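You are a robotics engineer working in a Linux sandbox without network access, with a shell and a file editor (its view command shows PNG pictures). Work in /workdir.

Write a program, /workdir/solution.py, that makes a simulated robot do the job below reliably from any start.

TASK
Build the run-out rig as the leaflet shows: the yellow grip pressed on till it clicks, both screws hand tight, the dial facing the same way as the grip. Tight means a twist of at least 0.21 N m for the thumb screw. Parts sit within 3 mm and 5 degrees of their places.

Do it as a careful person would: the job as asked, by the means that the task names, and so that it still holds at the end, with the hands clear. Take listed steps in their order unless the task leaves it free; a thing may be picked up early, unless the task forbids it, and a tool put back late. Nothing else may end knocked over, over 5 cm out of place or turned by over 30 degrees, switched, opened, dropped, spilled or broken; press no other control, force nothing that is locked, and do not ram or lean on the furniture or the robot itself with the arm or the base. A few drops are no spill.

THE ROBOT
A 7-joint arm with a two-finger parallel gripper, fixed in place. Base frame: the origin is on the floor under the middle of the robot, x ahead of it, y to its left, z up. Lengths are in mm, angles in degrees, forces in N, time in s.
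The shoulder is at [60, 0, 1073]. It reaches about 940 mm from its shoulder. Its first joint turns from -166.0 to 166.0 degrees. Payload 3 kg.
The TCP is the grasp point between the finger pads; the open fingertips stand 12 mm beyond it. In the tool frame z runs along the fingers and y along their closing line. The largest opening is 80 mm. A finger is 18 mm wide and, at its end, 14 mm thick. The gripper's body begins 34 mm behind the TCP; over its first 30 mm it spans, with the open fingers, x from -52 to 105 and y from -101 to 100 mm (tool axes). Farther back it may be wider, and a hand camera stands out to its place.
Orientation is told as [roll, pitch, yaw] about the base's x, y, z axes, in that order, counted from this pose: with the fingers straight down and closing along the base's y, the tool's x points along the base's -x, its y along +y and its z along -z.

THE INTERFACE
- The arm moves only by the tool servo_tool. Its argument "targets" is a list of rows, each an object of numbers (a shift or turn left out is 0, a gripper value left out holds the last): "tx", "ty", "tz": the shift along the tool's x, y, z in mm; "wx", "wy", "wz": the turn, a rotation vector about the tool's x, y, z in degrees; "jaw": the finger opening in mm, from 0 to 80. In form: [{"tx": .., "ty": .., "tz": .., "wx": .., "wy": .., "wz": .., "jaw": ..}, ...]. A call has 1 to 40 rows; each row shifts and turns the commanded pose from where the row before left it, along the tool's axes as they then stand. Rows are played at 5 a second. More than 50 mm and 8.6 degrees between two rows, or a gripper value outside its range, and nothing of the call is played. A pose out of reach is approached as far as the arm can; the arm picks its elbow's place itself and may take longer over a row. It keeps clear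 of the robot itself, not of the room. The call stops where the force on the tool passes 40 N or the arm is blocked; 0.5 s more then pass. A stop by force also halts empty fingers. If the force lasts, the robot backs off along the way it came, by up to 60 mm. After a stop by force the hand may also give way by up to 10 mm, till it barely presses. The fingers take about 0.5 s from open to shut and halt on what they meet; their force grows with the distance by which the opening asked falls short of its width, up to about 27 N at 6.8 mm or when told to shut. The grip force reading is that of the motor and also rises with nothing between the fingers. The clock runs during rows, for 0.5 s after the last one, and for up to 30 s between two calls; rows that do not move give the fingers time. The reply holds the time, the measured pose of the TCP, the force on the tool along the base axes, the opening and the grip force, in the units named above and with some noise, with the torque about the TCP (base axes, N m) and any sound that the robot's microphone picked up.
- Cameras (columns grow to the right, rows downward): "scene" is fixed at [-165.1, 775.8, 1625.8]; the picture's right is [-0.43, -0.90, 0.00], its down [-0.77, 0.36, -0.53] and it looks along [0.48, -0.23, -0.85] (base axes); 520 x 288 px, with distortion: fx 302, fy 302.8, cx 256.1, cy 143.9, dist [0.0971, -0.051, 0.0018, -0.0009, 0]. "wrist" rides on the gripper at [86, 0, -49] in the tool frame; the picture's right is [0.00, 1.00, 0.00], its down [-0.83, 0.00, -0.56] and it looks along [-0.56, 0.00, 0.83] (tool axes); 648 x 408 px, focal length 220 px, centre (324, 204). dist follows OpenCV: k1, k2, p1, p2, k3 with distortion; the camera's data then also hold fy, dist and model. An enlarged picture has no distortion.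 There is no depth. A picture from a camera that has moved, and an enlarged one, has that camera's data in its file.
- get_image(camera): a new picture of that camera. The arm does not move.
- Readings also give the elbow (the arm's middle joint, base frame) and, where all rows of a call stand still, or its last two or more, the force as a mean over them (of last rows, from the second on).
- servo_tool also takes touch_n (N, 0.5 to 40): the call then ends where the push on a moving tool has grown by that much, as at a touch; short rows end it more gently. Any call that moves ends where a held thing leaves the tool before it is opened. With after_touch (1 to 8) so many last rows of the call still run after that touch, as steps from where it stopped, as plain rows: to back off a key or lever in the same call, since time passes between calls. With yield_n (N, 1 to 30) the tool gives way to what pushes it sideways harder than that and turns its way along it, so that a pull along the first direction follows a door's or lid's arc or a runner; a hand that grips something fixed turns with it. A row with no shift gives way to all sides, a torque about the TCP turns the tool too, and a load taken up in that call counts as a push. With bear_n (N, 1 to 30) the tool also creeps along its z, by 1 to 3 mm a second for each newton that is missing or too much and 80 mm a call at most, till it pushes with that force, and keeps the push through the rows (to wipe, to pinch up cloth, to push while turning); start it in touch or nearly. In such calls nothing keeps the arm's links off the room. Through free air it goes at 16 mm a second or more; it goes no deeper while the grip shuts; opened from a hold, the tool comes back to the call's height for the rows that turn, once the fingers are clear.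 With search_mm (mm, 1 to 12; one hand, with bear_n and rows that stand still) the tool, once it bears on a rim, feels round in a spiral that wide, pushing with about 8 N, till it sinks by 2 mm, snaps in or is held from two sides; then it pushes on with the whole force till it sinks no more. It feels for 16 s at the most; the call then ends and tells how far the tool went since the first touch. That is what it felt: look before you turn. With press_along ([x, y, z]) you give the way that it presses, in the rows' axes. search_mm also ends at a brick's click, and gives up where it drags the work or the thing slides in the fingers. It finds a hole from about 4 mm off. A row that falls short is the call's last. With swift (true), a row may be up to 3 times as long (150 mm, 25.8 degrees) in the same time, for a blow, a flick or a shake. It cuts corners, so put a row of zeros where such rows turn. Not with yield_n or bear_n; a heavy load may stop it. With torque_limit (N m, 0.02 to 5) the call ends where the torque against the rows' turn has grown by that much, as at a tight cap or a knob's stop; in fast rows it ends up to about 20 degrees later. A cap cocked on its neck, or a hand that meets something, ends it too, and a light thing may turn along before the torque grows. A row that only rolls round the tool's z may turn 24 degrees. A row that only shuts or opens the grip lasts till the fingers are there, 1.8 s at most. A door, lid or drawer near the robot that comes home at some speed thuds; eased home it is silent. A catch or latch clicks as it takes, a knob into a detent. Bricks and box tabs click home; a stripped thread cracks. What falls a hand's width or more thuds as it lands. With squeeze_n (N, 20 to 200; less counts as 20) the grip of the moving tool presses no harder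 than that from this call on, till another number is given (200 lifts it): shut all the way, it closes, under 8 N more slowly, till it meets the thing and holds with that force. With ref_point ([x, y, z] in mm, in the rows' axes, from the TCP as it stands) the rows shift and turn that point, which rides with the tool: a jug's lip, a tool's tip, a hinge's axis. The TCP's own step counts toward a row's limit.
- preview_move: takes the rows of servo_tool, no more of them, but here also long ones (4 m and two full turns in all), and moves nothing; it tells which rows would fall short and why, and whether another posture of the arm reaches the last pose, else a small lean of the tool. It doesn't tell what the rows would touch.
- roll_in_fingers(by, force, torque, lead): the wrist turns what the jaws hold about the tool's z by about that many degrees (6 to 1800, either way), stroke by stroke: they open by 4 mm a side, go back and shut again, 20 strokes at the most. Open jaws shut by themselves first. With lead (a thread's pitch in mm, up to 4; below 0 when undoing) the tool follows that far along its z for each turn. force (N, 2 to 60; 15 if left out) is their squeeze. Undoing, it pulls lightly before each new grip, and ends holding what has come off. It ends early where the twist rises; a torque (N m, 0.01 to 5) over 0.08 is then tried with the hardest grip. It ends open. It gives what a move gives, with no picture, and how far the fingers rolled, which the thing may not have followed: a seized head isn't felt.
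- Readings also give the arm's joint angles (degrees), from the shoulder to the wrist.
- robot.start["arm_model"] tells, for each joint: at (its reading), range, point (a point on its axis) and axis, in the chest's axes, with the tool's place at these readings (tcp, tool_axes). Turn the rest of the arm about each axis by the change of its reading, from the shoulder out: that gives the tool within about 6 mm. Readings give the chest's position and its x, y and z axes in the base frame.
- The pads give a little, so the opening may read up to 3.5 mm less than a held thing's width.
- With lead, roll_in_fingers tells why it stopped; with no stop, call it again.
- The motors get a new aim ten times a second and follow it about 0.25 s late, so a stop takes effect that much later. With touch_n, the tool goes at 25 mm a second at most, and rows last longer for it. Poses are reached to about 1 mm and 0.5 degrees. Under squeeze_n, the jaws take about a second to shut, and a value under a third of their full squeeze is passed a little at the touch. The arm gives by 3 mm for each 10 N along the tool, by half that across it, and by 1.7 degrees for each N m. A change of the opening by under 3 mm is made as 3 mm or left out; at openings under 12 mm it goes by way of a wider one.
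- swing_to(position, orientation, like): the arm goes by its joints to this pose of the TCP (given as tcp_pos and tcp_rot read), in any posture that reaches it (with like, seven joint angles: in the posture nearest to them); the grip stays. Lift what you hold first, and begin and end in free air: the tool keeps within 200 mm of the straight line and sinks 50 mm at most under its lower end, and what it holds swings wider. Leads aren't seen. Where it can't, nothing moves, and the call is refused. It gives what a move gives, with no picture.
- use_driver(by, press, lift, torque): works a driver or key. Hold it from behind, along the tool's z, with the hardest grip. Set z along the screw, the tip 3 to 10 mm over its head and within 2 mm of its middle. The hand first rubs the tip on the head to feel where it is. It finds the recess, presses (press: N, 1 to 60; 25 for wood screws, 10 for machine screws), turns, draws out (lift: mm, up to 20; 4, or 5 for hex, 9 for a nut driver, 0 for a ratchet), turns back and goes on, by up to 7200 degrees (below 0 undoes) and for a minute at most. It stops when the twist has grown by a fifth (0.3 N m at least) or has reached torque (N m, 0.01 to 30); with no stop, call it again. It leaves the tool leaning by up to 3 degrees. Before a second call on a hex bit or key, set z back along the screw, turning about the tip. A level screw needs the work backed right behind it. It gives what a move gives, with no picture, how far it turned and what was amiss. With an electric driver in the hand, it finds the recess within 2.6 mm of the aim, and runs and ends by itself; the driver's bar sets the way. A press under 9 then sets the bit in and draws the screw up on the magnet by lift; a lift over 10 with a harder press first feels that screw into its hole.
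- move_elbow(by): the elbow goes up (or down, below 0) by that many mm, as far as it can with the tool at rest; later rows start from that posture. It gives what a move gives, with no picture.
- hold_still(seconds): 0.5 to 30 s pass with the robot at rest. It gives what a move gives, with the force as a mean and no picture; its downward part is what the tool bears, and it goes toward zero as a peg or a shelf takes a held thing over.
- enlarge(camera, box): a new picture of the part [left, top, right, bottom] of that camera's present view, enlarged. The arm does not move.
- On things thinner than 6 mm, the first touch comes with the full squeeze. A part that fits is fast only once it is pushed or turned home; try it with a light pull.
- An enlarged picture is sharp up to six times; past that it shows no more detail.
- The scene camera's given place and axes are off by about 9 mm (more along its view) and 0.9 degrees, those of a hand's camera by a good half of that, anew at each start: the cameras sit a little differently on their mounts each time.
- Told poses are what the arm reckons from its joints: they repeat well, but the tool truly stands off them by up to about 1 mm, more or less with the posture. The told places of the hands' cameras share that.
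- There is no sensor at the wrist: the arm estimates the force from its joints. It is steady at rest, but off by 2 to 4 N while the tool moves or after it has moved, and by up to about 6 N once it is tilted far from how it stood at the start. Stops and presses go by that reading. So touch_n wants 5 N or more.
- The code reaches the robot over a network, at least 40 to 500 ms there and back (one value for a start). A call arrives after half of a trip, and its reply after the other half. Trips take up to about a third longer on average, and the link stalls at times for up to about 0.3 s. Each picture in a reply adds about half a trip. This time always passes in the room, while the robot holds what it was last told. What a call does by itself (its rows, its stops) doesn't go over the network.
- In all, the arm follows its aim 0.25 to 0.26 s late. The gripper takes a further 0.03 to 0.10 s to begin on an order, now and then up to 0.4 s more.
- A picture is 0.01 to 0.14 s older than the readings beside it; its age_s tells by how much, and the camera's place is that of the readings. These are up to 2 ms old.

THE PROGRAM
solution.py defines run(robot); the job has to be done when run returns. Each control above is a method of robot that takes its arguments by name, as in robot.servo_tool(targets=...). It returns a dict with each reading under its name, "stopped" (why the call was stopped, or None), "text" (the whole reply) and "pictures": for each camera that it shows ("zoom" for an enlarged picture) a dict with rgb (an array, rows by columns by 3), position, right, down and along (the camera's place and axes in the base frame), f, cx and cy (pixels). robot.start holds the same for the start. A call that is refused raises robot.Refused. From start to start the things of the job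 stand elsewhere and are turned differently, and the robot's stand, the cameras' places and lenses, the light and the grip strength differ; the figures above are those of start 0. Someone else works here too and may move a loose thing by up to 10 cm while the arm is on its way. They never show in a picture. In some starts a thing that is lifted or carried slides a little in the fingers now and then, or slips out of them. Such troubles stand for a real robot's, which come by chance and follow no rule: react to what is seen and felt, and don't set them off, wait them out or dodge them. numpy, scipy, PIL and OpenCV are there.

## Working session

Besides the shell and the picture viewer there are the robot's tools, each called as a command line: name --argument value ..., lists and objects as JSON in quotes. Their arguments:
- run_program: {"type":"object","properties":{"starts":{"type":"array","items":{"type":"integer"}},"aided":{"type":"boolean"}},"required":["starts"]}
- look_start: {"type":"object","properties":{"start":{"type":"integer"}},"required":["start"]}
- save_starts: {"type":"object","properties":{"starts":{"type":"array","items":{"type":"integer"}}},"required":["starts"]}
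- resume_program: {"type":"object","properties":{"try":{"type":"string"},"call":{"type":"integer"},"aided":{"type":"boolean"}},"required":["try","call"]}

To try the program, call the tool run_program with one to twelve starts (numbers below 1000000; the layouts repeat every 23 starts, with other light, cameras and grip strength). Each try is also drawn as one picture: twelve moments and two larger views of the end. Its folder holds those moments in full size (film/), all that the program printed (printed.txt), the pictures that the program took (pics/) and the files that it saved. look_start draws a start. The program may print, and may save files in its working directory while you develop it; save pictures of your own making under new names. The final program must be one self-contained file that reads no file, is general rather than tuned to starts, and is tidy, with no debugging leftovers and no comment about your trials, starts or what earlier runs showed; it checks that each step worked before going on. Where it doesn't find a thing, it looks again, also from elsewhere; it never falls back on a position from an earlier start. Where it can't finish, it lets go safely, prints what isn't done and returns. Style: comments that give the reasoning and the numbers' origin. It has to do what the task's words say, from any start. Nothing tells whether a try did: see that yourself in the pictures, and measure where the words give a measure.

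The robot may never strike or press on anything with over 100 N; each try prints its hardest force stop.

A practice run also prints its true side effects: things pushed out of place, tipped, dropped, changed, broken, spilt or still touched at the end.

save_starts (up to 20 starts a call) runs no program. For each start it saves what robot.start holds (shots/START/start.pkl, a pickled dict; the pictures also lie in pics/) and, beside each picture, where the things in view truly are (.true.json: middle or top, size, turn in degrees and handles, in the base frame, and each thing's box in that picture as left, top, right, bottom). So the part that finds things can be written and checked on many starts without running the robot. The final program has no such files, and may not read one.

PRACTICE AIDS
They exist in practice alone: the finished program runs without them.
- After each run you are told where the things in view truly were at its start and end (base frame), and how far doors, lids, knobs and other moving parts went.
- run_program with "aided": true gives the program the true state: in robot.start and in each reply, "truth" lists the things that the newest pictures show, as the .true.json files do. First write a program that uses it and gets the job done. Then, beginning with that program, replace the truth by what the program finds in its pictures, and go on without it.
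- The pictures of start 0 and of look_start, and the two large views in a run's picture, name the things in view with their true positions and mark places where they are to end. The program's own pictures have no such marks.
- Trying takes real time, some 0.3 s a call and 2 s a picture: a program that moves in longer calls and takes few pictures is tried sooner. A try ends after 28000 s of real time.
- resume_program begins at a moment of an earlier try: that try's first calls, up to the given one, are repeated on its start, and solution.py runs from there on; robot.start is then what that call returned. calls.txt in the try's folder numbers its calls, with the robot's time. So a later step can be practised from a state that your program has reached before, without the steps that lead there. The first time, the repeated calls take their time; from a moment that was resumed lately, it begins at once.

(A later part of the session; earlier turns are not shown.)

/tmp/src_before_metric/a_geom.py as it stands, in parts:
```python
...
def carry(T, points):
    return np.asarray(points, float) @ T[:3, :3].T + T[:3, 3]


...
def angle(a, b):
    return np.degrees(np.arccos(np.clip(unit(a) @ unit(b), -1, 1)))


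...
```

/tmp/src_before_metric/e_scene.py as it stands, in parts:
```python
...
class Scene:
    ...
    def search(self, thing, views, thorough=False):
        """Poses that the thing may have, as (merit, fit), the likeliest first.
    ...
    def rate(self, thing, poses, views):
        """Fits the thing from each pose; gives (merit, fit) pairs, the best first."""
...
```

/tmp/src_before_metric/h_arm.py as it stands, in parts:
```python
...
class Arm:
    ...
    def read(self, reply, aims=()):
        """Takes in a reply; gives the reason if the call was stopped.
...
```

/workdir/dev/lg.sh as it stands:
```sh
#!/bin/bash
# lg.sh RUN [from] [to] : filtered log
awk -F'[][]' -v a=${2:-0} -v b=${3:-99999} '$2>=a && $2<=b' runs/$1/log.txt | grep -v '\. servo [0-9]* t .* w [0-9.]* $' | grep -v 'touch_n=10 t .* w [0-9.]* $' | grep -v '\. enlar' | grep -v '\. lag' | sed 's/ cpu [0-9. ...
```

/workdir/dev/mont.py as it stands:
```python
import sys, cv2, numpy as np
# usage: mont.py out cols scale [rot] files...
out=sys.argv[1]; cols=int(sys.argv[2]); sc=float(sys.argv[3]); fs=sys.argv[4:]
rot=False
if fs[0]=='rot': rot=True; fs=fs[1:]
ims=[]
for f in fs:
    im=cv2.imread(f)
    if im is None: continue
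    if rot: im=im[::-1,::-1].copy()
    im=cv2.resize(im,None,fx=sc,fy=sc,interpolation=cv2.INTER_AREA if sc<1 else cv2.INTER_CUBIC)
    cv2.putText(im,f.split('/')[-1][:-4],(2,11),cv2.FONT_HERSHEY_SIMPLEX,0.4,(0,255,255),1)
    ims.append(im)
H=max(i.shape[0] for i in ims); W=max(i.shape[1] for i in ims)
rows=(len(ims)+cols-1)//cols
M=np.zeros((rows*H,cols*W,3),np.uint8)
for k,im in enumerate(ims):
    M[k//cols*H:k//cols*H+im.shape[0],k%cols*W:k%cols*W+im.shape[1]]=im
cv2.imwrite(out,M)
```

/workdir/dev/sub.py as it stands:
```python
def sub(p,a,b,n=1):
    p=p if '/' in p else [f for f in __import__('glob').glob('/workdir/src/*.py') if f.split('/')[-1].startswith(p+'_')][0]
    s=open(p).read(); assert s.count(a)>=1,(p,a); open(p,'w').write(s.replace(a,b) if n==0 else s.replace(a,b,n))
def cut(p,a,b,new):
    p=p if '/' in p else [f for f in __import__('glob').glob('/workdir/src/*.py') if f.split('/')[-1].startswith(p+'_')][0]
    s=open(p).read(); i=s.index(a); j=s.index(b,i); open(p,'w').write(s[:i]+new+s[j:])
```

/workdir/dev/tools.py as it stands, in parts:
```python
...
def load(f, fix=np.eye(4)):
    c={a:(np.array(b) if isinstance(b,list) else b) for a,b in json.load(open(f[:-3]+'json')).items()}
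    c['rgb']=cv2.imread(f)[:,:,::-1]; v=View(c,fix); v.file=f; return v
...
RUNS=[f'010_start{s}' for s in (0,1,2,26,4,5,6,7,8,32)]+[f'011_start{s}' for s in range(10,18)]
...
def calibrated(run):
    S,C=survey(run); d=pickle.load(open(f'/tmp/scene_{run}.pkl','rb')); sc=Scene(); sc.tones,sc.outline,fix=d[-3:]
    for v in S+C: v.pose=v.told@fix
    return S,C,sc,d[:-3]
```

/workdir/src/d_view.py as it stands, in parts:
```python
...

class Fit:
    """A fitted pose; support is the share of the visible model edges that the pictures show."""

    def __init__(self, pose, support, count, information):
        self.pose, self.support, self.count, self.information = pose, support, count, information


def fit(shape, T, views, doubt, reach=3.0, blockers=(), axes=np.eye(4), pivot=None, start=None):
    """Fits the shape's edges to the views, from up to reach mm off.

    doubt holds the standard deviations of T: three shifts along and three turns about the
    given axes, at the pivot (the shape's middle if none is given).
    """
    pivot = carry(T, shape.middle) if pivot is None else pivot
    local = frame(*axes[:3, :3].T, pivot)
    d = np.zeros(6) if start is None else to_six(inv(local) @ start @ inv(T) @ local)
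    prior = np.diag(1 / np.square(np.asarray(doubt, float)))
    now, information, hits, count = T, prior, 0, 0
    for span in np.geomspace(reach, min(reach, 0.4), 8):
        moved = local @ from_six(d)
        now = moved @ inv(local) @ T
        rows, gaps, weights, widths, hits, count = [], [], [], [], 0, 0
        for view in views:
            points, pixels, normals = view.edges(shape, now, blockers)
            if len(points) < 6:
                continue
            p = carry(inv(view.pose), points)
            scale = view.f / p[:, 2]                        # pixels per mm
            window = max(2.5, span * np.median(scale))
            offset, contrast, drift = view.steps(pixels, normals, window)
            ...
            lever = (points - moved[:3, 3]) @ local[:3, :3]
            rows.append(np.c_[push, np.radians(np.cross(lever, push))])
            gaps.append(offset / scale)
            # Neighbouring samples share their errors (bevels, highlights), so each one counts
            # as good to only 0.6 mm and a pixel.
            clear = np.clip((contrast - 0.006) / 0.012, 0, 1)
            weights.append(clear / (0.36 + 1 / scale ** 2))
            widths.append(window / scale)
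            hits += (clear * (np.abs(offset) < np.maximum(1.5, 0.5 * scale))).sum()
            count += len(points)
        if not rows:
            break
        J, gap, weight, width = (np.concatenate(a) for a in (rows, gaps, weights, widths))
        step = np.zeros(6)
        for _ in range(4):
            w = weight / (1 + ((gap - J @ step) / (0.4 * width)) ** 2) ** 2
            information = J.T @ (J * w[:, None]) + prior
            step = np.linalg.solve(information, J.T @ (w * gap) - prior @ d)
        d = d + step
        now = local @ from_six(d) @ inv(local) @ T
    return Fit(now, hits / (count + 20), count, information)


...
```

```bash
cd /workdir && cat src/g_plan.py; cat src/f_reach.py
```

```text
# ---------------------------------------------------------------- choosing grasps

class Transfer:
    """One carry: the tool's pose in the part, the part's width there, its goal, and the opening to let go with."""

    def __init__(self, grasp, width, goal, release, final, cost):
        self.grasp, self.width, self.goal, self.release = grasp, width, goal, min(80.0, release)
        self.final, self.cost = final, cost


class Planner:
    """Finds the next carry of a part, by way of a free spot on the table if one grasp can't do."""

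    REGRASP = 3.0       # what setting a part down and taking it anew costs, on the scale of Linkage.cost

    def __init__(self, linkage, scene):
        self.linkage, self.scene = linkage, scene

    def relief(self, thing, pose):
        return Relief([*self.scene.known(thing), Thing(thing.kind, pose)])

    def options(self, thing, poses, run_up=None):
        """For each grasp: the least cost over these equivalent poses, that pose, and the finger gap."""
        grasps, widths, _ = thing.kind.grasps
        relief, widths = self.relief(thing, poses[0]), np.tile(widths, len(poses))
        tools = (poses[:, None] @ grasps).reshape(-1, 4, 4)
        costs, gaps = self.linkage.cost(relief, tools, widths)
        if run_up is not None:
            ok = np.isfinite(costs)
            costs[ok] = np.maximum(costs[ok], self.linkage.cost(relief, shift(*run_up) @ tools[ok], widths[ok])[0])
        best = costs.reshape(len(poses), -1).argmin(0)
        pick = best * len(grasps) + np.arange(len(grasps))
        return costs[pick], poses[best], gaps[pick]

    def seatings(self, thing, seats, run_up):
        """The options at the part's seats, without the grasps that can't fit it."""
        kind = thing.kind
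        grasps, _, penalties = kind.grasps
        each = [self.options(thing, kind.twins(seat), run_up) for seat, _ in seats]
        costs = np.array([cost + extra for (cost, _, _), (_, extra) in zip(each, seats)])
        best = costs.argmin(0), np.arange(len(grasps))
        cost = np.where(penalties < SPARE, costs[best], np.inf)
        way_in = np.array([seats[0][0]] + ([] if run_up is None else [shift(*run_up) @ seats[0][0]]))
        if Relief(self.scene.loose(thing)).room(way_in, kind.skin(4), 3).min() < 3:
            cost += np.inf
        if kind in (SCREW, DIAL):
            # The camera has to see the long tip past the head, yet not square from the side,
            # whence it can't tell how far off the tip is.
            sight = np.degrees(np.arccos(unit((grasps @ CAMERA)[:, :3, 3])[:, 2]))
            cost += np.where(sight < 25, np.inf, np.clip(sight - 60, 0, None) / 15)
        if kind is BAR:     # it shouldn't point straight at the camera
            cost += np.clip(30 - np.linalg.norm((grasps @ CAMERA)[:, :2, 3], axis=1), 0, None) / 10
        return cost, np.array([e[1] for e in each])[best], np.array([e[2] for e in each])[best]

    def free_spot(self, thing):
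        """A place on the table that is easy to reach and far from everything else."""
        relief = Relief(self.scene.known(thing))
        free = cv2.distanceTransform((relief.height < TABLE + 1).astype(np.uint8), cv2.DIST_L2, 5)
        low, high = self.scene.outline.min(0), self.scene.outline.max(0)
        spots = np.mgrid[low[0]:high[0]:10, low[1]:high[1]:10, TABLE:TABLE + 1].reshape(3, -1).T
        room = np.minimum(np.minimum(free[relief.cells(spots)], self.scene.inset(spots) + 10), 140)
        far = np.linalg.norm((spots - self.linkage.shoulder)[:, :2], axis=1)
        away = np.linalg.norm(spots - self.scene.base.middle, axis=1)
        return spots[(room - 0.3 * np.clip(np.abs(far - 570) - 70, 0, None) - 0.06 * away).argmax()]

    def stages(self, thing):
        """The ways to lay the part on a free spot, each as its equivalent poses."""
        kind, spot = thing.kind, self.free_spot(thing)
        places = [shift(*spot) @ turn(Z, heading(spot - self.linkage.shoulder))]
        if kind is BAR:     # slanting fingertips reach below it, so it is let go just over the table
            places = [shift(z=5) @ places[0]]
        if kind in (GRIP, BUSH, STOP, VEE):     # these are so low that the hand can turn them only on a raised place
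            places += [block.pose @ shift(x, 0, height) for block in self.scene.known()
                       for holder, x, height in ((BLACK_BLOCK, -42, 42), (BLACK_BLOCK, 28, 42), (WHITE_BLOCK, -49, 30))
                       if block.kind is holder]
        for place, rest in itertools.product(places, kind.rests):
            upright = abs(rest[2, 2]) > 0.99
            for yaw in [0] if upright and not kind.period else range(0, kind.period if upright else 360, 90):
                yield kind.twins(place @ turn(Z, yaw) @ rest, 45 if upright else 180)

    def transfer(self, thing, seats, run_up=None):
        """The first carry of the cheapest way to one of the seats, given as (pose, extra cost).

        With no seats, it is a carry to a free spot.
        """
        grasps, widths, penalties = thing.kind.grasps

        def link(a, b):
            return (a[0] + b[0] + penalties).min()

        start, goal = self.options(thing, thing.kind.twins(thing.pose)), None
        if np.isinf(start[0].min()):
            return None
        if seats:
            goal = self.seatings(thing, seats, run_up)
            ends, togo = [goal], [0.0]
            if link(start, goal) > start[0].min() + goal[0].min() + self.REGRASP + 0.5:
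                stages = [self.options(thing, poses) for poses in self.stages(thing)]
                once = [self.REGRASP + link(stage, goal) for stage in stages]
                twice = [self.REGRASP + min(link(a, b) + c for b, c in zip(stages, once)) for a in stages]
                ends, togo = ends + stages, togo + list(np.minimum(once, twice))
        else:
            ends = [self.options(thing, poses) for poses in self.stages(thing)]
            togo = [0.0] * len(ends)
        totals = [link(start, end) + rest for end, rest in zip(ends, togo)]
        if np.isinf(min(totals)):
            return None
        end = ends[np.argmin(totals)]
        k = (start[0] + end[0] + penalties).argmin()
        twin = inv(thing.pose) @ start[1][k]
        return Transfer(twin @ grasps[k], widths[k], end[1][k] @ inv(twin), widths[k] + 2 * end[2][k], end is goal,
                        min(totals))

    def hindrance(self, part, seats, run_up):
        """The carry that gets out of the way what keeps a part from being fitted, as (thing, transfer)."""
        scene, spots = self.scene, (part.middle, seats[0][0][:3, 3])

        def is_free():
            return self.transfer(part, seats, run_up) is not None

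        neighbours = sorted(scene.loose(part), key=lambda t: min(map(t.distance, spots)))[:6]
        for k, other in enumerate(neighbours):
            gone = dict.fromkeys(t for t in neighbours[:k] if t.kind not in HOLDERS and t.kind is not BAR)
            with scene.supposing({**gone, other: None}):
                if not is_free():
                    continue
            spot = min(spots, key=other.distance)
            for thing in [other] + [t for t in scene.loose() if t.kind in HOLDERS and other in scene.riders(t)]:
                plan = self.nudge(thing, other, spot, gone, is_free) if thing.kind in HOLDERS else self.transfer(thing, [])
                if plan:
                    return thing, plan
        return None

    def nudge(self, block, offender, spot, gone, is_free):
        """A drag of a holder block that takes the offender (itself or a rider) far enough from a spot.

        A block has to end within 50 mm and 30 degrees of where it stood.
        """
        scene, (grasps, widths, penalties) = self.scene, block.kind.grasps
        train, block.home = [block, *scene.riders(block)], block.pose if block.home is None else block.home
        relief, skin = Relief(scene.known(*train)), block.kind.skin(6) + Z
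        goals = [about(carry(block.home, block.kind.middle), shift(*carry(turn(Z, way), 40 * X)) @ turn(Z, yaw)) @ block.home
                 for way in range(0, 360, 30) for yaw in (0, -10, 10, -20, 20)]
        goals = [G for G in goals if relief.room(np.array([between(block.pose, G, s) for s in (0.5, 1)]), skin, 3).min() > 0]
        points = carry(inv(block.pose) @ offender.pose, offender.kind.bulk)
        goals.sort(key=lambda G: -np.linalg.norm(carry(G, points) - spot, axis=1).min())
        start = self.options(block, block.pose[None])
        for goal in goals[:10]:
            with scene.supposing({t: goal @ inv(block.pose) @ t.pose for t in train}):
                end = self.options(block, goal[None])
                costs = start[0] + end[0] + penalties
                with scene.supposing(gone):
                    if np.isfinite(costs.min()) and is_free():
                        k = costs.argmin()
                        return Transfer(grasps[k], widths[k], goal, widths[k] + 2 * end[2][k], False, costs[k])
        return None

    def resting_place(self, thing, held, width):
        """A pose on a free spot in which to lay a part down just as it is held; None if there is none."""
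        spot, best = self.free_spot(thing), (np.inf, None)
        relief = Relief(self.scene.known(thing))
        for rest in thing.kind.rests:
            poses = np.array([shift(*spot) @ turn(Z, yaw) @ T for yaw in range(0, 360, 20)
                              for T in thing.kind.twins(rest, 10)])
            costs = self.linkage.cost(relief, shift(z=3) @ poses @ inv(held), np.full(len(poses), width))[0]
            best = min(best, (costs.min(), poses[costs.argmin()]), key=lambda b: b[0])
        return best[1]

    def twist(self, thing, grasps, width, swing):
        """The best of the grasps from which the hand can swing over a range of angles about the part's z axis."""
        turns = np.array([thing.pose @ turn(Z, a) for a in np.linspace(*swing, 1 + int(np.ceil(np.ptp(swing) / 12)))])
        poses = (turns @ np.array(grasps)[:, None]).reshape(-1, 4, 4)
        costs = self.linkage.cost(Relief(self.scene.known(thing)), poses, np.full(len(poses), width))[0]
        costs = costs.reshape(len(grasps), -1).max(1)
        q7 = self.linkage.inverse(poses)[0][:, 6].reshape(len(grasps), -1)
        costs[(np.abs(np.diff(q7)) > 90).any(1)] = np.inf       # it would pass the last joint's end
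        return grasps[costs.argmin()] if np.isfinite(costs.min()) else None


# ---------------------------------------------------------------- the arm's reach and room

TOOL_DOWN = frame(-X, Y, -Z)
CAMERA = shift(86, 0, -48.5) @ turn((-26.83, -26.81, 87.07), 1.0)     # in the tool frame, as drawn
FRAME = np.array([648.0, 408.0])                                      # its picture's size

# The hand in the tool frame, as far as it was seen in pictures of it.
HAND = Shape("hand").block((-22, 22), (-102, 102), (-60, -34)).block((-31, 31), (-102, 102), (-110, -58))
HAND.block((-53, -28), (-18, 18), (-83, -46)).rod(45, -170, -110).block((-30, 30), (-89, 89), (-152, -110))
HAND.solid([(96, -49), (73, -62), (28, -88), (28, -102), (88, -86), (111, -70)], -14, 14, FACING_FRONT)
FINGER = Shape("finger").block((-9, 9), (0, 14.5), (-35, 10.5)).block((-11, 11), (12, 26), (-35, -20))
HAND_SKIN, FINGER_SKIN = HAND.skin(12), FINGER.skin(4)


def finger_poses(tool, width):
    return [tool @ turn(Z, a) @ shift(y=width / 2) for a in (0, 180)]


def finger_room(relief, poses, widths, within):
    rooms = []
    for side in (1, -1):
        finger = poses.copy()
        finger[:, :3, 3] += side * np.reshape(widths, (-1, 1)) / 2 * poses[:, :3, 1]
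        rooms.append(relief.room(finger, FINGER_SKIN * (1, side, 1), within))
    return np.minimum(*rooms)


def dot(a, b):
    return (a * b).sum(-1, keepdims=True)


class Linkage:
    """The arm's geometry, taken from the robot's own model of it."""

    def __init__(self, start):
        model = start["arm_model"]
        point, axis = np.array(model["point"]), np.array(model["axis"])
        self.shoulder = point[1] + start["chest position"]
        self.limits = np.array(model["range"], float)
        self.upper = (point[3] - point[1]) @ axis[2]
        self.fore = (point[5] - point[3]) @ axis[4]
        self.crank = np.linalg.norm(point[3] - point[1] - self.upper * axis[2])     # the elbow's offset
        self.tool = (model["tcp"] - point[5]) @ axis[6]
        self.side = np.linalg.norm(model["tcp"] - point[5] - self.tool * axis[6])   # the wrist's offset

    def forward(self, q):
        """Tool poses for rows of joint angles, and the middles of balls that cover the arm."""
        frames = [np.eye(3)]
        for k, axis in enumerate("zyzyzyz"):
            frames.append(frames[-1] @ Rotation.from_euler(axis, q[:, k:k + 1], degrees=True).as_matrix())
        upper, fore, hand = frames[3], frames[4], frames[6]
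        elbow = self.shoulder + upper @ (self.crank, 0, self.upper)
        wrist = elbow + fore @ (-self.crank, 0, self.fore)
        poses = np.tile(np.eye(4), (len(q), 1, 1))
        poses[:, :3, :3], poses[:, :3, 3] = frames[7], wrist + hand @ (-self.side, 0, self.tool)
        balls = [wrist + hand @ p for p in [(0, 0, 0), (0, 65, 0), (0, -65, 0), (-self.side, 0, 0)]]
        balls += [wrist + s * (elbow - wrist) + side * hand[..., 1] for s in (0.3, 0.6, 1) for side in (-40, 40)]
        return poses, np.stack(balls, 1)

    def inverse(self, poses):
        """The easiest elbow-up posture for each tool pose, and its strain (inf: out of reach).

        With the last joint's angle given, the others follow in closed form; it is tried in steps.
        """
        q7 = np.arange(self.limits[6, 0] + 16, self.limits[6, 1] - 15, 5.0)[:, None]
        x, y, z, tcp = np.moveaxis(poses[:, None, :3], -1, 0)
        c, s = np.cos(np.radians(q7)), np.sin(np.radians(q7))
        axis6 = x * s + y * c
        span = tcp - self.tool * z + self.side * (x * c - y * s) - self.shoulder
        far, way = np.linalg.norm(span, axis=-1, keepdims=True), unit(span)
        a, b = np.hypot(self.upper, self.crank), np.hypot(self.fore, self.crank)
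        bend = np.arccos(np.clip((far ** 2 - a * a - b * b) / (2 * a * b), -1, 1))
        q4 = bend + np.arctan2(self.crank, self.upper) + np.arctan2(self.crank, self.fore)
        dip = np.arcsin(a * np.sin(bend) / far) + np.arctan2(self.crank, self.fore)
        across = axis6 - dot(axis6, way) * way
        sway = -dot(axis6, way) / np.tan(dip) / (np.linalg.norm(across, axis=-1, keepdims=True) + 1e-9)
        lower = unit(np.cross(way, across))
        sag = sway * unit(across) - np.sign(lower[..., 2:]) * np.sqrt(np.clip(1 - sway ** 2, 0, 1)) * lower
        axis5, axis4 = way * np.cos(dip) + sag * np.sin(dip), np.cross(way, sag)
        axis3 = axis5 * np.cos(q4) - np.cross(axis4, axis5) * np.sin(q4)
        lean = np.where(dot(axis3, np.cross(axis4, Z)) < 0, -1, 1)
        ahead = unit(lean * axis3 * (1, 1, 0))

        def turned(first, second, axis):
            return np.arctan2(dot(np.cross(first, second), axis), dot(first, second))

        q = np.degrees(np.concatenate([np.arctan2(ahead[..., 1:2], ahead[..., :1]),
                                       lean * np.arccos(np.clip(axis3[..., 2:], -1, 1)),
                                       turned(np.cross(Z, ahead), axis4, axis3), q4, turned(axis4, axis6, axis5),
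                                       turned(axis5, z, axis6), np.radians(q7) + 0 * q4], -1))
        room = np.minimum(q - self.limits[:, 0], self.limits[:, 1] - q)
        bend = np.degrees(bend[..., 0])
        # Strain grows with a swung-out elbow, a twisted or straight wrist, a joint near its end
        # and an arm near its full stretch.
        strain = (5 * axis4[..., 2] ** 2 + (q[..., 2] / 120) ** 2 + (q[..., 4] / 130) ** 2
                  + 3 * np.clip(1 - q[..., 5] / 22, 0, 1.5) ** 2
                  + 2 * np.square(np.clip(1 - room / 25, 0, 1)).sum(-1) + 3 * np.clip(1 - bend / 40, 0, 1) ** 2)
        strain[(np.abs(sway[..., 0]) > 1) | (room.min(-1) < 6) | (bend < 11) | (np.abs(axis4[..., 2]) > 0.7)] = np.inf
        best = np.arange(len(poses)), strain.argmin(1)
        return q[best], strain[best]

    def arm_room(self, relief, q):
        balls = self.forward(q)[1]
        return (balls[..., 2] - np.maximum(relief.under(balls, 45) + 65, relief.under(balls, 70) + 40)).min(1)

    def cost(self, relief, poses, widths):
        """What it costs to come straight down to each pose with the fingers open round widths.

        Gives the costs (inf: impossible) and the widest gap beside each finger that keeps room.
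        """
        costs, gaps = np.full(len(poses), np.inf), np.zeros(len(poses))
        todo = np.flatnonzero((poses[:, 2, 2] < -0.3) & (np.abs(poses[:, 2, 1]) < 0.3))
        todo = todo[carry_all(poses[todo], np.vstack([HAND.corners, FINGER.corners]))[..., 2].min(1) > TABLE]
        todo = todo[finger_room(relief, poses[todo], widths[todo] + 5, 1) > 0.8]
        todo = todo[relief.room(poses[todo], HAND_SKIN, 6) > 4]
        poses, widths = poses[todo], widths[todo]
        q, strain = self.inverse(poses)
        arm_room = self.arm_room(relief, q) if len(q) else strain
        strain = np.where(arm_room < 10, np.inf, strain + self.inverse(shift(z=70) @ poses)[1])
        tight = 1.0 * (relief.room(poses, HAND_SKIN, 14) < 9) + 1.0 * (arm_room < 40)
        gap, pinch = np.full(len(todo), 2.5), np.full(len(todo), 2.5)
        for side, within, price in ((3.5, 2, 1.2), (5, 3, 0.4), (9, 4, 0)):
            clear = finger_room(relief, poses, widths + 2 * side, within) > 0.8
            gap[clear], pinch[clear] = side, price
        # Upright fingers that close on a level line grip and press most truly.
        posture = 2.5 * (1 + poses[:, 2, 2]) + 8 * np.abs(poses[:, 2, 1])
        costs[todo], gaps[todo] = 0.5 * strain + tight + pinch + posture, gap
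        return costs, gaps
```

```bash
cd /workdir && cat dev/log.py; cat dev/tools.py | head -50; cat dev/sub.py
```

```text
import pickle,base64,time,functools
np.set_printoptions(precision=1,suppress=True,linewidth=200)
LOG=open('log.txt','w'); CALLS=[0]; T0=time.time()
def say(*a): print(f'[{CALLS[0]}]',*a,file=LOG,flush=True)
_print=print
class Spy:
    def __init__(s,r): s.r=r; s.start=r.start; s.Refused=r.Refused
    def __getattr__(s,n):
        def f(**k):
            CALLS[0]+=1; rep=getattr(s.r,n)(**k)
            if 'tcp_pos' in rep:
                extra=[l for l in rep['text'].split('\n') if not l.split(':')[0] in ('clock','tcp_pos','tcp_rot','force','mean force','torque','width','grasp_force','joint angles','elbow','chest position','chest axes') and not l.startswith('joints allow')]
                ex='|'.join(extra).replace("the force on the tool changed by as much as was asked; the commanded pose now lies on the row's line, as far along as the tool got",'TOUCH')
                say('      .',n[:5],len(k.get('targets',[])),*[f'{a}={b:.3g}' for a,b in k.items() if a not in('targets','like','position','orientation')],'t',rep['clock'],'p',rep['tcp_pos'],'F',rep['force'],'w',rep['width'],ex[:400])
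            return rep
        return f
_init=Arm.__init__
def init(s,robot): _init(s,Spy(robot))
Arm.__init__=init
_read=Arm.read
def read(s,reply,aims=()):
    r=_read(s,reply,aims)
    if len(aims)==1:
        lag=to_six(inv(aims[0])@s.pose)
        if np.abs(lag[:3]).max()>3 or np.abs(lag[3:]).max()>1: say('      . lag',lag,'q',s.joints.round())
    return r
Arm.read=read
def save(name,job):
    arm,scene=job.arm,job.scene
    pickle.dump(dict(fix=arm.mount_fix,tones=scene.tones,outline=scene.outline,things=[(t.pose,t.seat) for t in scene.things],call=CALLS[0],
        done=job.done,fitted={STEPS.index(k):scene.things.index(t) for k,t in job.fitted.items()}),open(f'{name}.pkl','wb')); say('SAVED',name,f'real {time.time()-T0:.0f} cpu {time.process_time():.0f}')
def restore(job):
    arm,scene=job.arm,job.scene
    d=pickle.loads(base64.b64decode(STATE)); arm.mount_fix=d['fix']; scene.tones=d['tones']; scene.outline=d['outline']; CALLS[0]=d['call']
    for t,(p,s) in zip(scene.things,d['things']): t.pose,t.seat=p,s
    job.done=d.get('done',set()); job.fitted={STEPS[k]:scene.things[i] for k,i in d.get('fitted',{}).items()}
def show(view,items,tag='',blockers=()):
    im=view.rgb[:,:,::-1].copy()
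    for shape,T in items:
        for u,v in view.edges(shape,T,blockers)[1]: cv2.circle(im,(int(round(u*16)),int(round(v*16))),10,(255,0,255),-1,cv2.LINE_AA,4)
    cv2.putText(im,f'{CALLS[0]} {tag}',(4,396),0,.7,(0,255,255),2); cv2.imwrite(f'o{CALLS[0]:03d}.jpg',im)
    pickle.dump((cv2.imencode('.jpg',view.rgb[:,:,::-1],[1,96])[1],view.pose,view.f,view.centre,getattr(view,'tool',None),[(k.name,T) for k,T in items],[(k.name,T) for k,T in list(blockers)+view.blockers]),open(f'v{CALLS[0]:03d}.pkl','wb'))
_measure=Lookout.measure
def measure(s,kind,starts,doubt,blockers,**o):
    f,c,v=_measure(s,kind,starts,doubt,blockers,**o); A=o.get('axes',starts[0]); piv=o.get('pivot',carry(starts[0],kind.middle))
    L=frame(*A[:3,:3].T,piv); show(v,[(kind,f.pose)],f'{kind.name} {f.support:.2f} {c:.2f}',blockers)
    say('  measure','held' if 'pivot' in o else '',kind.name,f'sup {f.support:.2f} n {f.count} col {c:.2f}',to_six(inv(L)@f.pose@inv(starts[0])@L)); return f,c,v
Lookout.measure=measure
_rate=Scene.rate; _confirm=Lookout.confirm
def confirm(s,thing):
    def rate(sc,t,poses,views):
        r=_rate(sc,t,poses,views)
        if t is thing:
            m,f=r[0]; show(views[0],[(t.kind,f.pose)],f'confirm {m:.2f} {f.support:.2f}',sc.blockers(t)); say('  confirm',t.kind.name,f'merit {m:.2f} sup {f.support:.2f} n {f.count}',carry(f.pose,t.kind.middle)-t.middle)
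        return r
    Scene.rate=rate
    try: return _confirm(s,thing)
    finally: Scene.rate=_rate
Lookout.confirm=confirm
_place=Lookout.place
def place(s,thing,views):
    r=_place(s,thing,views)
    if r: m,f=s.scene.rate(thing,[thing.pose],views)[0]
    say('  place',thing.kind.name,(thing.middle,thing.pose[:3,2],f'{m:.2f} {f.support:.2f}') if r else 'NOT FOUND'); return r
Lookout.place=place
def trace(cls,name,fmt):
    old=getattr(cls,name)
    def f(s,*a,**k):
        t=time.process_time(); r=old(s,*a,**k); say(' ',name,*fmt(s,r,*a),f'cpu {time.process_time()-t:.1f}'); return r
    setattr(cls,name,f)
trace(Job,'next_carry',lambda s,r,step:(step.name,r[0].kind.name,f'cost {r[1].cost:.1f} final {r[1].final} w {r[1].width} rel {r[1].release} tilts {angle((r[0].pose@r[1].grasp)[:3,2],-Z):.0f} {angle((r[1].goal@r[1].grasp)[:3,2],-Z):.0f} goal',r[1].goal[:3,3]))
trace(Job,'grip',lambda s,r,thing,tool,width,gap:(f'w {s.arm.width} of {width} gap {gap}',to_six(inv(tool)@s.arm.pose)))
trace(Arm,'home_in',lambda s,r,goal,way,marks,tip=(0,0,0):('miss',carry(s.pose,tip)-carry(goal,tip)+marks[-1]*way,'q',s.joints.round()))
for n in('slide_in','press_on'): trace(Job,n,lambda s,r,step,tool,aim,way:(r,f'gap {(tool-s.arm.pose)[:3,3]@way:.1f}',(s.arm.pose-tool)[:3,3]))
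trace(Lookout,'calibrate',lambda s,r:(to_six(s.arm.mount_fix),))
_sb=Setback.__init__
def sb(s,*a): _sb(s,*a); say('SETBACK',*a)
Setback.__init__=sb

import traceback
_tasks=Job.tasks; SKIP=[]
def tasks(s):
    def wrap(i,name,act):
        def f():
            say('=====',name)
            try: act()
            except Setback: raise
            except Exception: say('CRASH',traceback.format_exc()); raise
            if name.split()[0]!='fitting': s.done.add(name)
            save(f't{i:02d}',s)
        return f
    return [(n,st,wrap(i,n,a)) for i,(n,st,a) in enumerate(_tasks(s)) if not any(k in n for k in SKIP)]
Job.tasks=tasks
_run=run
import glob, json, os, sys, pickle
for _f in sorted(glob.glob('/workdir/src/[a-y]_*.py')): exec(compile(open(_f).read(), _f, 'exec'))
np.set_printoptions(precision=2, suppress=True, linewidth=170)
def load(f, fix=np.eye(4)):
    c={a:(np.array(b) if isinstance(b,list) else b) for a,b in json.load(open(f[:-3]+'json')).items()}
    c['rgb']=cv2.imread(f)[:,:,::-1]; v=View(c,fix); v.file=f; return v
def pics(run, kind='zoom'): return sorted(glob.glob(f'/workdir/runs/{run}/pics/*_{kind}.png'))
def overlay(view, items, k=2, crop=None):
    im=cv2.resize(view.rgb[:,:,::-1],None,fx=k,fy=k,interpolation=cv2.INTER_CUBIC)
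    for shape,T in items:
        _,px,_=view.edges(shape,T)
        for u,v in (px+.5)*k-.5: cv2.circle(im,(int(round(u*16)),int(round(v*16))),14,(255,0,255),-1,cv2.LINE_AA,4)
    return im
def sheet(ims, cols, out='/workdir/pics/m.png'):
    H=max(i.shape[0] for i in ims); W=max(i.shape[1] for i in ims); rows=(len(ims)+cols-1)//cols
    M=np.zeros((rows*H,cols*W,3),np.uint8)
    for k,im in enumerate(ims): M[k//cols*H:k//cols*H+im.shape[0],k%cols*W:k%cols*W+im.shape[1]]=im
    cv2.imwrite(out,M)
def rectify(view, T, x0,x1,y0,y1, k=10, grid=5):
    xs=x0+(np.arange(int((x1-x0)*k))+.5)/k; ys=y1-(np.arange(int((y1-y0)*k))+.5)/k
    P=np.stack([*np.meshgrid(xs,ys),np.zeros((len(ys),len(xs)))],-1)
    im=cv2.remap(view.rgb[:,:,::-1].copy(),view.project(carry(T,P)).astype(np.float32),None,cv2.INTER_CUBIC)
    if grid:
        for x in np.arange(np.ceil(x0/grid)*grid,x1,grid):
            for y in np.arange(np.ceil(y0/grid)*grid,y1,grid):
                cv2.circle(im,(int((x-x0)*k),int((y1-y)*k)),2 if x==0 or y==0 else 1,(255,0,255),-1)
            if x%(2*grid)==0: cv2.putText(im,f'{x:.0f}',(int((x-x0)*k)-6,10),0,.35,(0,255,255),1)
        for y in np.arange(np.ceil(y0/grid)*grid,y1,grid):
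            if y%(2*grid)==0: cv2.putText(im,f'{y:.0f}',(0,int((y1-y)*k)+4),0,.35,(0,255,255),1)
    return im
def truth(run): 
    d={}
    for t in json.load(open(f'/workdir/runs/{run}/truth0.json')): d[(t['name'],tuple(t['centre']))]=t
    return list(d.values())
RUNS=[f'010_start{s}' for s in (0,1,2,26,4,5,6,7,8,32)]+[f'011_start{s}' for s in range(10,18)]
NAMES={'rig base':BASE,'vee block':VEE,'end stop':STOP,'test bar':BAR,'bridge pillar':PILLAR,'gauge bridge':BRIDGE,'brass bush':BUSH,'dial gauge':DIAL,'turning grip':GRIP,'thumb screw':SCREW,'dial block':BLACK_BLOCK,'pillar block':WHITE_BLOCK,'leaflet':LEAFLET}
def survey(run):
    log=json.load(open(f'/workdir/runs/{run}/log.json')); V=[load(f) for f in pics(run)]
    return [v for v,l in zip(V,log) if l[0]=='s'],[v for v,l in zip(V,log) if l[0]=='c']
def calibrated(run):
    S,C=survey(run); d=pickle.load(open(f'/tmp/scene_{run}.pkl','rb')); sc=Scene(); sc.tones,sc.outline,fix=d[-3:]
    for v in S+C: v.pose=v.told@fix
    return S,C,sc,d[:-3]
def sub(p,a,b,n=1):
    p=p if '/' in p else [f for f in __import__('glob').glob('/workdir/src/*.py') if f.split('/')[-1].startswith(p+'_')][0]
    s=open(p).read(); assert s.count(a)>=1,(p,a); open(p,'w').write(s.replace(a,b) if n==0 else s.replace(a,b,n))
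def cut(p,a,b,new):
    p=p if '/' in p else [f for f in __import__('glob').glob('/workdir/src/*.py') if f.split('/')[-1].startswith(p+'_')][0]
    s=open(p).read(); i=s.index(a); j=s.index(b,i); open(p,'w').write(s[:i]+new+s[j:])
```

```bash
cd /workdir && cat > /tmp/e.py <<'EOF'
exec(open('dev/sub.py').read())
cut('d','class Fit:','def fit(','''class Fit:
    """A fitted pose. Of the model's visible edges, support is the share that lies on some edge in
    the pictures, and proof the share that lies on one which also runs the same way."""

    def __init__(self, pose, hits, count, information):
        self.pose, self.count, self.information = pose, count, information
        self.support, self.proof = hits / (count + 20)


''')
sub('d',"now, information, hits, count = T, prior, 0, 0","now, information, hits, count = T, prior, np.zeros(2), 0")
sub('d',"= [], [], [], [], 0, 0","= [], [], [], [], np.zeros(2), 0")
sub('d',"""            hits += (clear * (np.abs(offset) < np.maximum(1.5, 0.5 * scale))).sum()
""","""            aligned = np.clip((contrast - 2 * drift - 0.004) / 0.01, 0, 1)
            hits += np.array([clear, aligned]) @ (np.abs(offset) < np.maximum(1.5, 0.5 * scale))
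""")
sub('d',"Fit(now, hits / (count + 20), count, information)","Fit(now, hits, count, information)")
EOF
python3 /tmp/e.py
cat > /tmp/det2.py <<'EOF'
exec(open('/workdir/dev/tools.py').read())
R=[]
for run in [RUNS[int(a)] for a in sys.argv[2:]]:
    S,C,sc,poses=calibrated(run)
    for th,(n,p) in zip(sc.things,poses): th.pose=p
    for th in sc.things[2:]:
        if th.pose is None: continue
        true=th.pose; m,f=sc.rate(th,[true],S)[0]; R.append((run,th.kind.name,'true',m,f.support,f.proof))
        th.pose=None
        for m,f in sc.search(th,S,True):
            d=np.linalg.norm(carry(f.pose,th.kind.middle)-carry(true,th.kind.middle)); a=angle(f.pose[:3,2],true[:3,2])
            if d>5 or a>20: R.append((run,th.kind.name,'far' if d>25 else 'flip' if a>160 else 'near',m,f.support,f.proof))
        th.pose=true
pickle.dump(R,open(sys.argv[1],'wb'))
EOF
export OMP_NUM_THREADS=1; (timeout 560 python3 /tmp/det2.py /tmp/s1.pkl 0 1 2 3 4 &  timeout 560 python3 /tmp/det2.py /tmp/s2.pkl 7 9 11 13 15; wait); ls -la /tmp/s[12].pkl
```

```text
-rw-r--r-- 1 agent agent 21270 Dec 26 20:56 /tmp/s1.pkl
-rw-r--r-- 1 agent agent 21204 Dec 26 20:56 /tmp/s2.pkl
```

```bash
cd /workdir && cat > /tmp/e2.py <<'EOF'
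import pickle,numpy as np
R=pickle.load(open('/tmp/s1.pkl','rb'))+pickle.load(open('/tmp/s2.pkl','rb'))
for k in sorted({r[1] for r in R}):
    out=f'{k:12}'
    for name,fn in (('merit',lambda r:r[3]),('proof',lambda r:r[5]),('m2',lambda r:r[3]-r[4]+r[5])):
        t=[fn(r) for r in R if r[1]==k and r[2]=='true']
        out+=f' | {name} {min(t):.2f} {np.median(t):.2f} /'
        for lab in ('near','flip','far'):
            f=[fn(r) for r in R if r[1]==k and r[2]==lab] or [0]
            out+=f' {max(f):.2f}'
    print(out)
EOF
python3 /tmp/e2.py
```

```text
black block  | merit 1.32 1.49 / 0.00 0.00 1.00 | proof 0.76 0.90 / 0.00 0.00 0.50 | m2 1.30 1.47 / 0.00 0.00 0.96
bridge       | merit 1.37 1.46 / 1.09 0.00 1.20 | proof 0.80 0.89 / 0.49 0.00 0.59 | m2 1.32 1.43 / 0.96 0.00 1.10
bush         | merit 1.24 1.29 / 1.12 1.06 0.95 | proof 0.67 0.73 / 0.32 0.42 0.30 | m2 1.23 1.26 / 0.84 0.93 0.69
dial         | merit 1.26 1.36 / 0.00 0.00 1.11 | proof 0.59 0.67 / 0.00 0.00 0.35 | m2 1.10 1.21 / 0.00 0.00 0.86
end stop     | merit 1.37 1.39 / 1.22 1.37 0.00 | proof 0.74 0.80 / 0.60 0.72 0.00 | m2 1.29 1.36 / 1.14 1.29 0.00
grip         | merit 1.12 1.29 / 1.09 1.31 0.00 | proof 0.68 0.77 / 0.47 0.73 0.00 | m2 1.12 1.29 / 1.01 1.29 0.00
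pillar       | merit 1.18 1.33 / 0.93 1.35 1.17 | proof 0.57 0.69 / 0.27 0.74 0.69 | m2 1.12 1.26 / 0.68 1.31 1.06
test bar     | merit 1.14 1.19 / 0.00 0.00 1.32 | proof 0.55 0.58 / 0.00 0.00 0.71 | m2 0.90 0.98 / 0.00 0.00 1.26
thumb screw  | merit 1.02 1.30 / 0.00 0.00 1.14 | proof 0.35 0.55 / 0.00 0.00 0.47 | m2 0.79 1.09 / 0.00 0.00 0.87
vee block    | merit 1.35 1.41 / 1.30 1.37 1.14 | proof 0.64 0.73 / 0.61 0.63 0.44 | m2 1.14 1.25 / 1.13 1.17 1.01
white block  | merit 1.38 1.48 / 1.21 0.00 1.10 | proof 0.83 0.94 / 0.63 0.00 0.58 | m2 1.38 1.47 / 1.14 0.00 1.05
```

```bash
cd /workdir && cat > /tmp/e3.py <<'EOF'
import pickle,numpy as np
np.set_printoptions(precision=2)
R=pickle.load(open('/tmp/r.pkl','rb'))
for r in R:
    if (r[3]=='true' and r[4][2]<.47) or (r[3]!='true' and r[4][2]>.45) or (r[3]=='real false' and r[4][2]>.3): print(r[0][14:],r[1:4],np.array(r[4])[2:])
print(len(R))
EOF
python3 /tmp/e3.py
```

```text
024_start46/v080.pkl ('measure', 'vee block', 'false') [0.48 0.41 0.34]
024_start46/v126.pkl ('confirm', 'test bar', 'real false') [0.4  0.22 0.03]
024_start46/v128.pkl ('confirm', 'test bar', 'real false') [0.51 0.28 0.05]
024_start46/v138.pkl ('held', 'test bar', 'real false') [0.55 0.3  0.05]
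024_start46/v150.pkl ('held', 'test bar', 'real false') [0.45 0.26 0.08]
024_start46/v161.pkl ('held', 'test bar', 'real false') [0.53 0.31 0.08]
024_start46/v164.pkl ('held', 'test bar', 'real false') [0.57 0.33 0.09]
024_start46/v194.pkl ('confirm', 'test bar', 'false') [0.6  0.33 0.06]
024_start46/v215.pkl ('measure', 'test bar', 'false') [0.49 0.34 0.19]
024_start46/v240.pkl ('confirm', 'grip', 'true') [0.4  0.34 0.28]
024_start46/v279.pkl ('measure', 'end stop', 'true') [0 0 0]
024_start46/v430.pkl ('confirm', 'thumb screw', 'true') [0.45 0.38 0.31]
024_start46/v516.pkl ('confirm', 'bush', 'real false') [0.33 0.24 0.15]
024_start46/v601.pkl ('measure', 'bridge', 'true') [0.41 0.32 0.23]
024_start13/v133.pkl ('measure', 'end stop', 'false') [0.46 0.39 0.31]
024_start13/v147.pkl ('held', 'test bar', 'true') [0.46 0.39 0.32]
024_start13/v159.pkl ('measure', 'test bar', 'true') [0.46 0.44 0.41]
024_start13/v220.pkl ('measure', 'end stop', 'false') [0.45 0.41 0.36]
024_start13/v331.pkl ('measure', 'bridge', 'false') [0.48 0.34 0.2 ]
024_start13/v356.pkl ('measure', 'bridge', 'false') [0.63 0.52 0.41]
024_start13/v379.pkl ('held', 'dial', 'true') [0.4  0.38 0.36]
024_start13/v382.pkl ('held', 'dial', 'true') [0.29 0.27 0.26]
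024_start13/v509.pkl ('measure', 'bridge', 'false') [0.63 0.37 0.1 ]
022_start7/v130.pkl ('held', 'test bar', 'real false') [0.36 0.33 0.31]
022_start7/v139.pkl ('held', 'test bar', 'real false') [0.31 0.26 0.21]
022_start7/v148.pkl ('held', 'test bar', 'real false') [0.36 0.34 0.31]
022_start7/v157.pkl ('held', 'test bar', 'real false') [0.39 0.36 0.33]
022_start7/v166.pkl ('held', 'test bar', 'real false') [0.39 0.36 0.33]
022_start7/v175.pkl ('held', 'test bar', 'real false') [0.4  0.37 0.35]
022_start7/v178.pkl ('held', 'test bar', 'real false') [0.3  0.23 0.16]
024_start31/v203.pkl ('measure', 'end stop', 'true') [0 0 0]
024_start31/v257.pkl ('confirm', 'bridge', 'false') [0.54 0.38 0.22]
024_start31/v309.pkl ('measure', 'bridge', 'false') [0.59 0.42 0.25]
024_start31/v320.pkl ('measure', 'thumb screw', 'false') [0.5  0.47 0.44]
024_start31/v348.pkl ('confirm', 'bush', 'false') [0.52 0.46 0.41]
024_start35/v124.pkl ('confirm', 'test bar', 'false') [0.45 0.4  0.35]
024_start35/v136.pkl ('held', 'test bar', 'true') [0.41 0.38 0.35]
024_start35/v193.pkl ('measure', 'end stop', 'false') [0.55 0.52 0.48]
024_start35/v217.pkl ('measure', 'test bar', 'true') [0.4  0.27 0.14]
024_start35/v261.pkl ('measure', 'end stop', 'true') [0 0 0]
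024_start35/v336.pkl ('measure', 'bridge', 'false') [0.46 0.29 0.13]
024_start35/v373.pkl ('confirm', 'thumb screw', 'true') [0.45 0.43 0.41]
024_start35/v399.pkl ('confirm', 'thumb screw', 'false') [0.52 0.44 0.36]
024_start35/v467.pkl ('measure', 'bridge', 'false') [0.58 0.33 0.09]
024_start35/v507.pkl ('measure', 'bridge', 'false') [0.7  0.69 0.69]
022_start9/v222.pkl ('held', 'grip', 'false') [0.48 0.45 0.43]
022_start9/v424.pkl ('measure', 'bridge', 'false') [0.5  0.4  0.29]
022_start9/v479.pkl ('measure', 'bridge', 'false') [0.64 0.32 0.  ]
839
```

```bash
cd /workdir && python3 dev/mont.py /workdir/pics/m.png 3 0.8 runs/024_start13/o379.jpg runs/024_start13/o382.jpg runs/024_start46/o240.jpg runs/024_start46/o601.jpg runs/024_start35/o217.jpg runs/024_start46/o128.jpg runs/024_start46/o138.jpg runs/024_start35/o136.jpg runs/024_start46/o430.jpg; dev/lg.sh 024_start13 368 420 | cut -c1-170
```

```text
[370] confirm dial merit 1.20 sup 0.71 n 245 [ 1.5 -0.4 0. ]
[374] home_in miss [-0.5 0.4 0.9] q [ 28. 37. -12. 118. 144. 35. 26.]
[375] . servo 5 touch_n=8 t 648.9 p [650.3, 188.1, 760.4] F [-2.5, -0.5, 2.4] w 74.2 
[376] grip w 55.4 of 56 gap 9.0 [ 0.4 -0.3 -0.2 -0.1 -0.3 0. ]
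[379] measure held dial sup 0.48 n 185 col 0.34 [-0.8 -0.1 -3.9 0. 0.7 0.1]
[379] SETBACK the dial has shifted in the fingers
[382] measure held dial sup 0.40 n 182 col 0.77 [ 2.9 -0. -3.1 -0. 0. 0. ]
[382] SETBACK the dial has shifted in the fingers
[383] . servo 7 touch_n=8 t 669.5 p [380.7, 482.7, 768.0] F [2.5, 1.0, 1.4] w 55.4 
[384] . servo 7 touch_n=6 t 671.6 p [380.8, 482.5, 760.3] F [1.5, 0.5, 4.5] w 55.4 
[396] . swing 0 t 691.4 p [708.6, -232.0, 1109.5] F [0.4, -0.6, 0.0] w 79.9 
[397] . servo 1 touch_n=15 t 692.2 p [708.6, -231.9, 1109.6] F [0.3, -0.8, 0.0] w 79.9 
[406] place dial (array([380.4, 499.4, 750.1]), array([ 0., -1., 0.]), '1.39 0.85')
[406] ===== fitting the dial
[406] next_carry dial dial cost 4.6 final True w 56 rel 74.0 tilts 45 45 goal [428. 245. 793.4]
[409] confirm dial merit 1.32 sup 0.81 n 270 [ 0.4 -0.1 0.4]
[413] home_in miss [0.2 0.1 0.5] q [ -9. 68. 65. 131. 41. -24. 67.]
[414] . servo 5 touch_n=8 t 728.5 p [381.2, 476.9, 759.4] F [-0.5, -1.0, 0.1] w 74.2 
[415] grip w 55.4 of 56 gap 9.0 [ 0.1 0.2 -0.4 -0.1 -0.1 0. ]
[419] SETBACK out of reach (it found no way there; nothing moved)
```

View /workdir/pics/m.png

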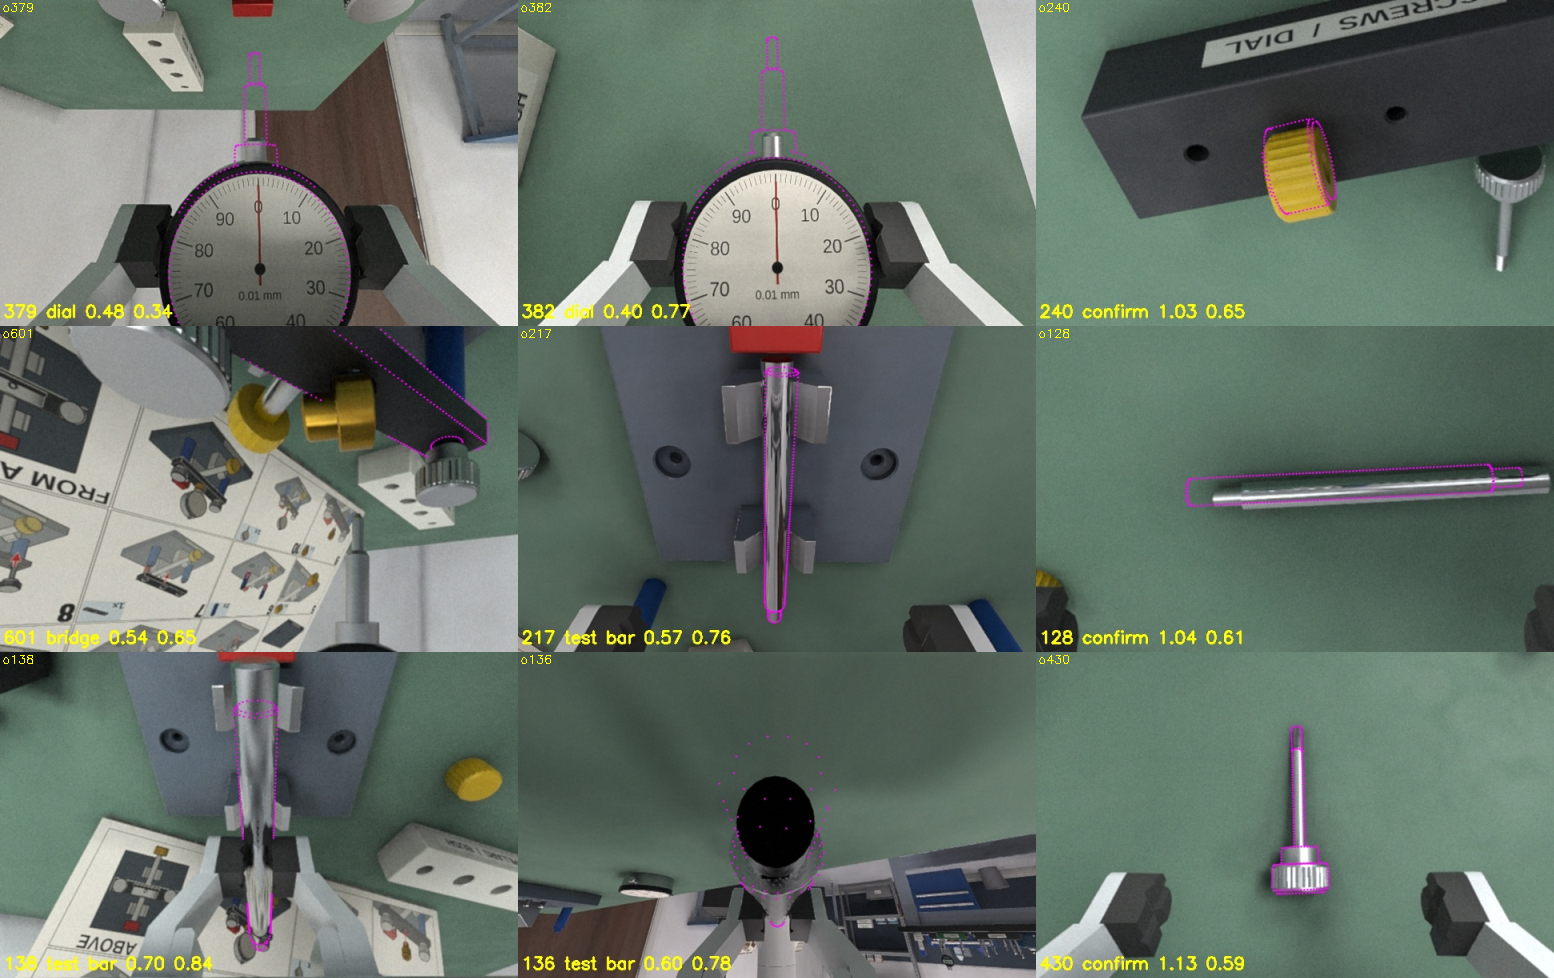

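```bash
cd /workdir && cat > /tmp/e3.py <<'EOF'
import pickle,numpy as np
np.set_printoptions(precision=2,linewidth=200)
R=pickle.load(open('/tmp/r.pkl','rb'))
for tag in ('confirm','held','measure'):
    for k in sorted({r[2] for r in R}):
        t=np.sort([r[4][2] for r in R if r[1]==tag and r[2]==k and r[3]=='true'])
        if len(t): print(tag,k,len(t),t[:4],f'{np.median(t):.2f}')
print([(r[0][-8:-4],r[1],r[2],round(r[4][2],2)) for r in R if r[3]=='real false' and 'bar' not in r[2]])
EOF
python3 /tmp/e3.py
```

```text
confirm black block 1 [0.64] 0.64
confirm bridge 6 [0.64 0.68 0.73 0.78] 0.76
confirm bush 6 [0.66 0.68 0.68 0.69] 0.68
confirm dial 9 [0.55 0.61 0.61 0.64] 0.66
confirm end stop 6 [0.69 0.85 0.85 0.86] 0.86
confirm grip 12 [0.4  0.49 0.51 0.54] 0.64
confirm pillar 12 [0.6  0.6  0.61 0.64] 0.68
confirm test bar 8 [0.5  0.53 0.55 0.56] 0.57
confirm thumb screw 14 [0.45 0.45 0.48 0.51] 0.53
confirm vee block 16 [0.67 0.69 0.7  0.72] 0.76
held bridge 5 [0.5  0.7  0.73 0.78] 0.73
held bush 4 [0.72 0.72 0.73 0.75] 0.73
held dial 10 [0.29 0.4  0.72 0.73] 0.74
held end stop 6 [0.71 0.74 0.77 0.77] 0.77
held grip 10 [0.49 0.5  0.62 0.65] 0.68
held pillar 13 [0.54 0.58 0.6  0.6 ] 0.68
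held test bar 6 [0.41 0.46 0.69 0.71] 0.70
held thumb screw 14 [0.56 0.62 0.63 0.64] 0.69
held vee block 14 [0.76 0.77 0.78 0.79] 0.85
measure bridge 34 [0.41 0.59 0.62 0.62] 0.74
measure bush 4 [0.74 0.76 0.78 0.78] 0.77
measure dial 9 [0.7  0.72 0.72 0.74] 0.75
measure end stop 14 [0.   0.   0.   0.56] 0.77
measure grip 5 [0.59 0.61 0.61 0.73] 0.61
measure pillar 10 [0.68 0.7  0.71 0.72] 0.72
measure test bar 5 [0.4  0.46 0.47 0.49] 0.47
measure thumb screw 10 [0.52 0.53 0.54 0.54] 0.55
measure vee block 12 [0.78 0.82 0.82 0.83] 0.85
[('v514', 'confirm', 'bush', np.float32(0.19)), ('v516', 'confirm', 'bush', np.float32(0.33)), ('v526', 'held', 'bush', np.float32(0.2)), ('v534', 'confirm', 'bush', np.float32(0.24)), ('v537', 'confirm', 'bush', np.float32(0.21)), ('v539', 'confirm', 'bush', np.float32(0.16)), ('v549', 'held', 'bush', np.float32(0.2)), ('v557', 'confirm', 'bush', np.float32(0.21)), ('v559', 'confirm', 'bush', np.float32(0.23)), ('v561', 'confirm', 'bush', np.float32(0.29)), ('v571', 'held', 'bush', np.float32(0.24)), ('v584', 'measure', 'bush', np.float32(0.25)), ('v613', 'measure', 'dial', np.float32(0.05)), ('v617', 'measure', 'dial', np.float32(0.09)), ('v621', 'measure', 'dial', np.float32(0.13))]
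```

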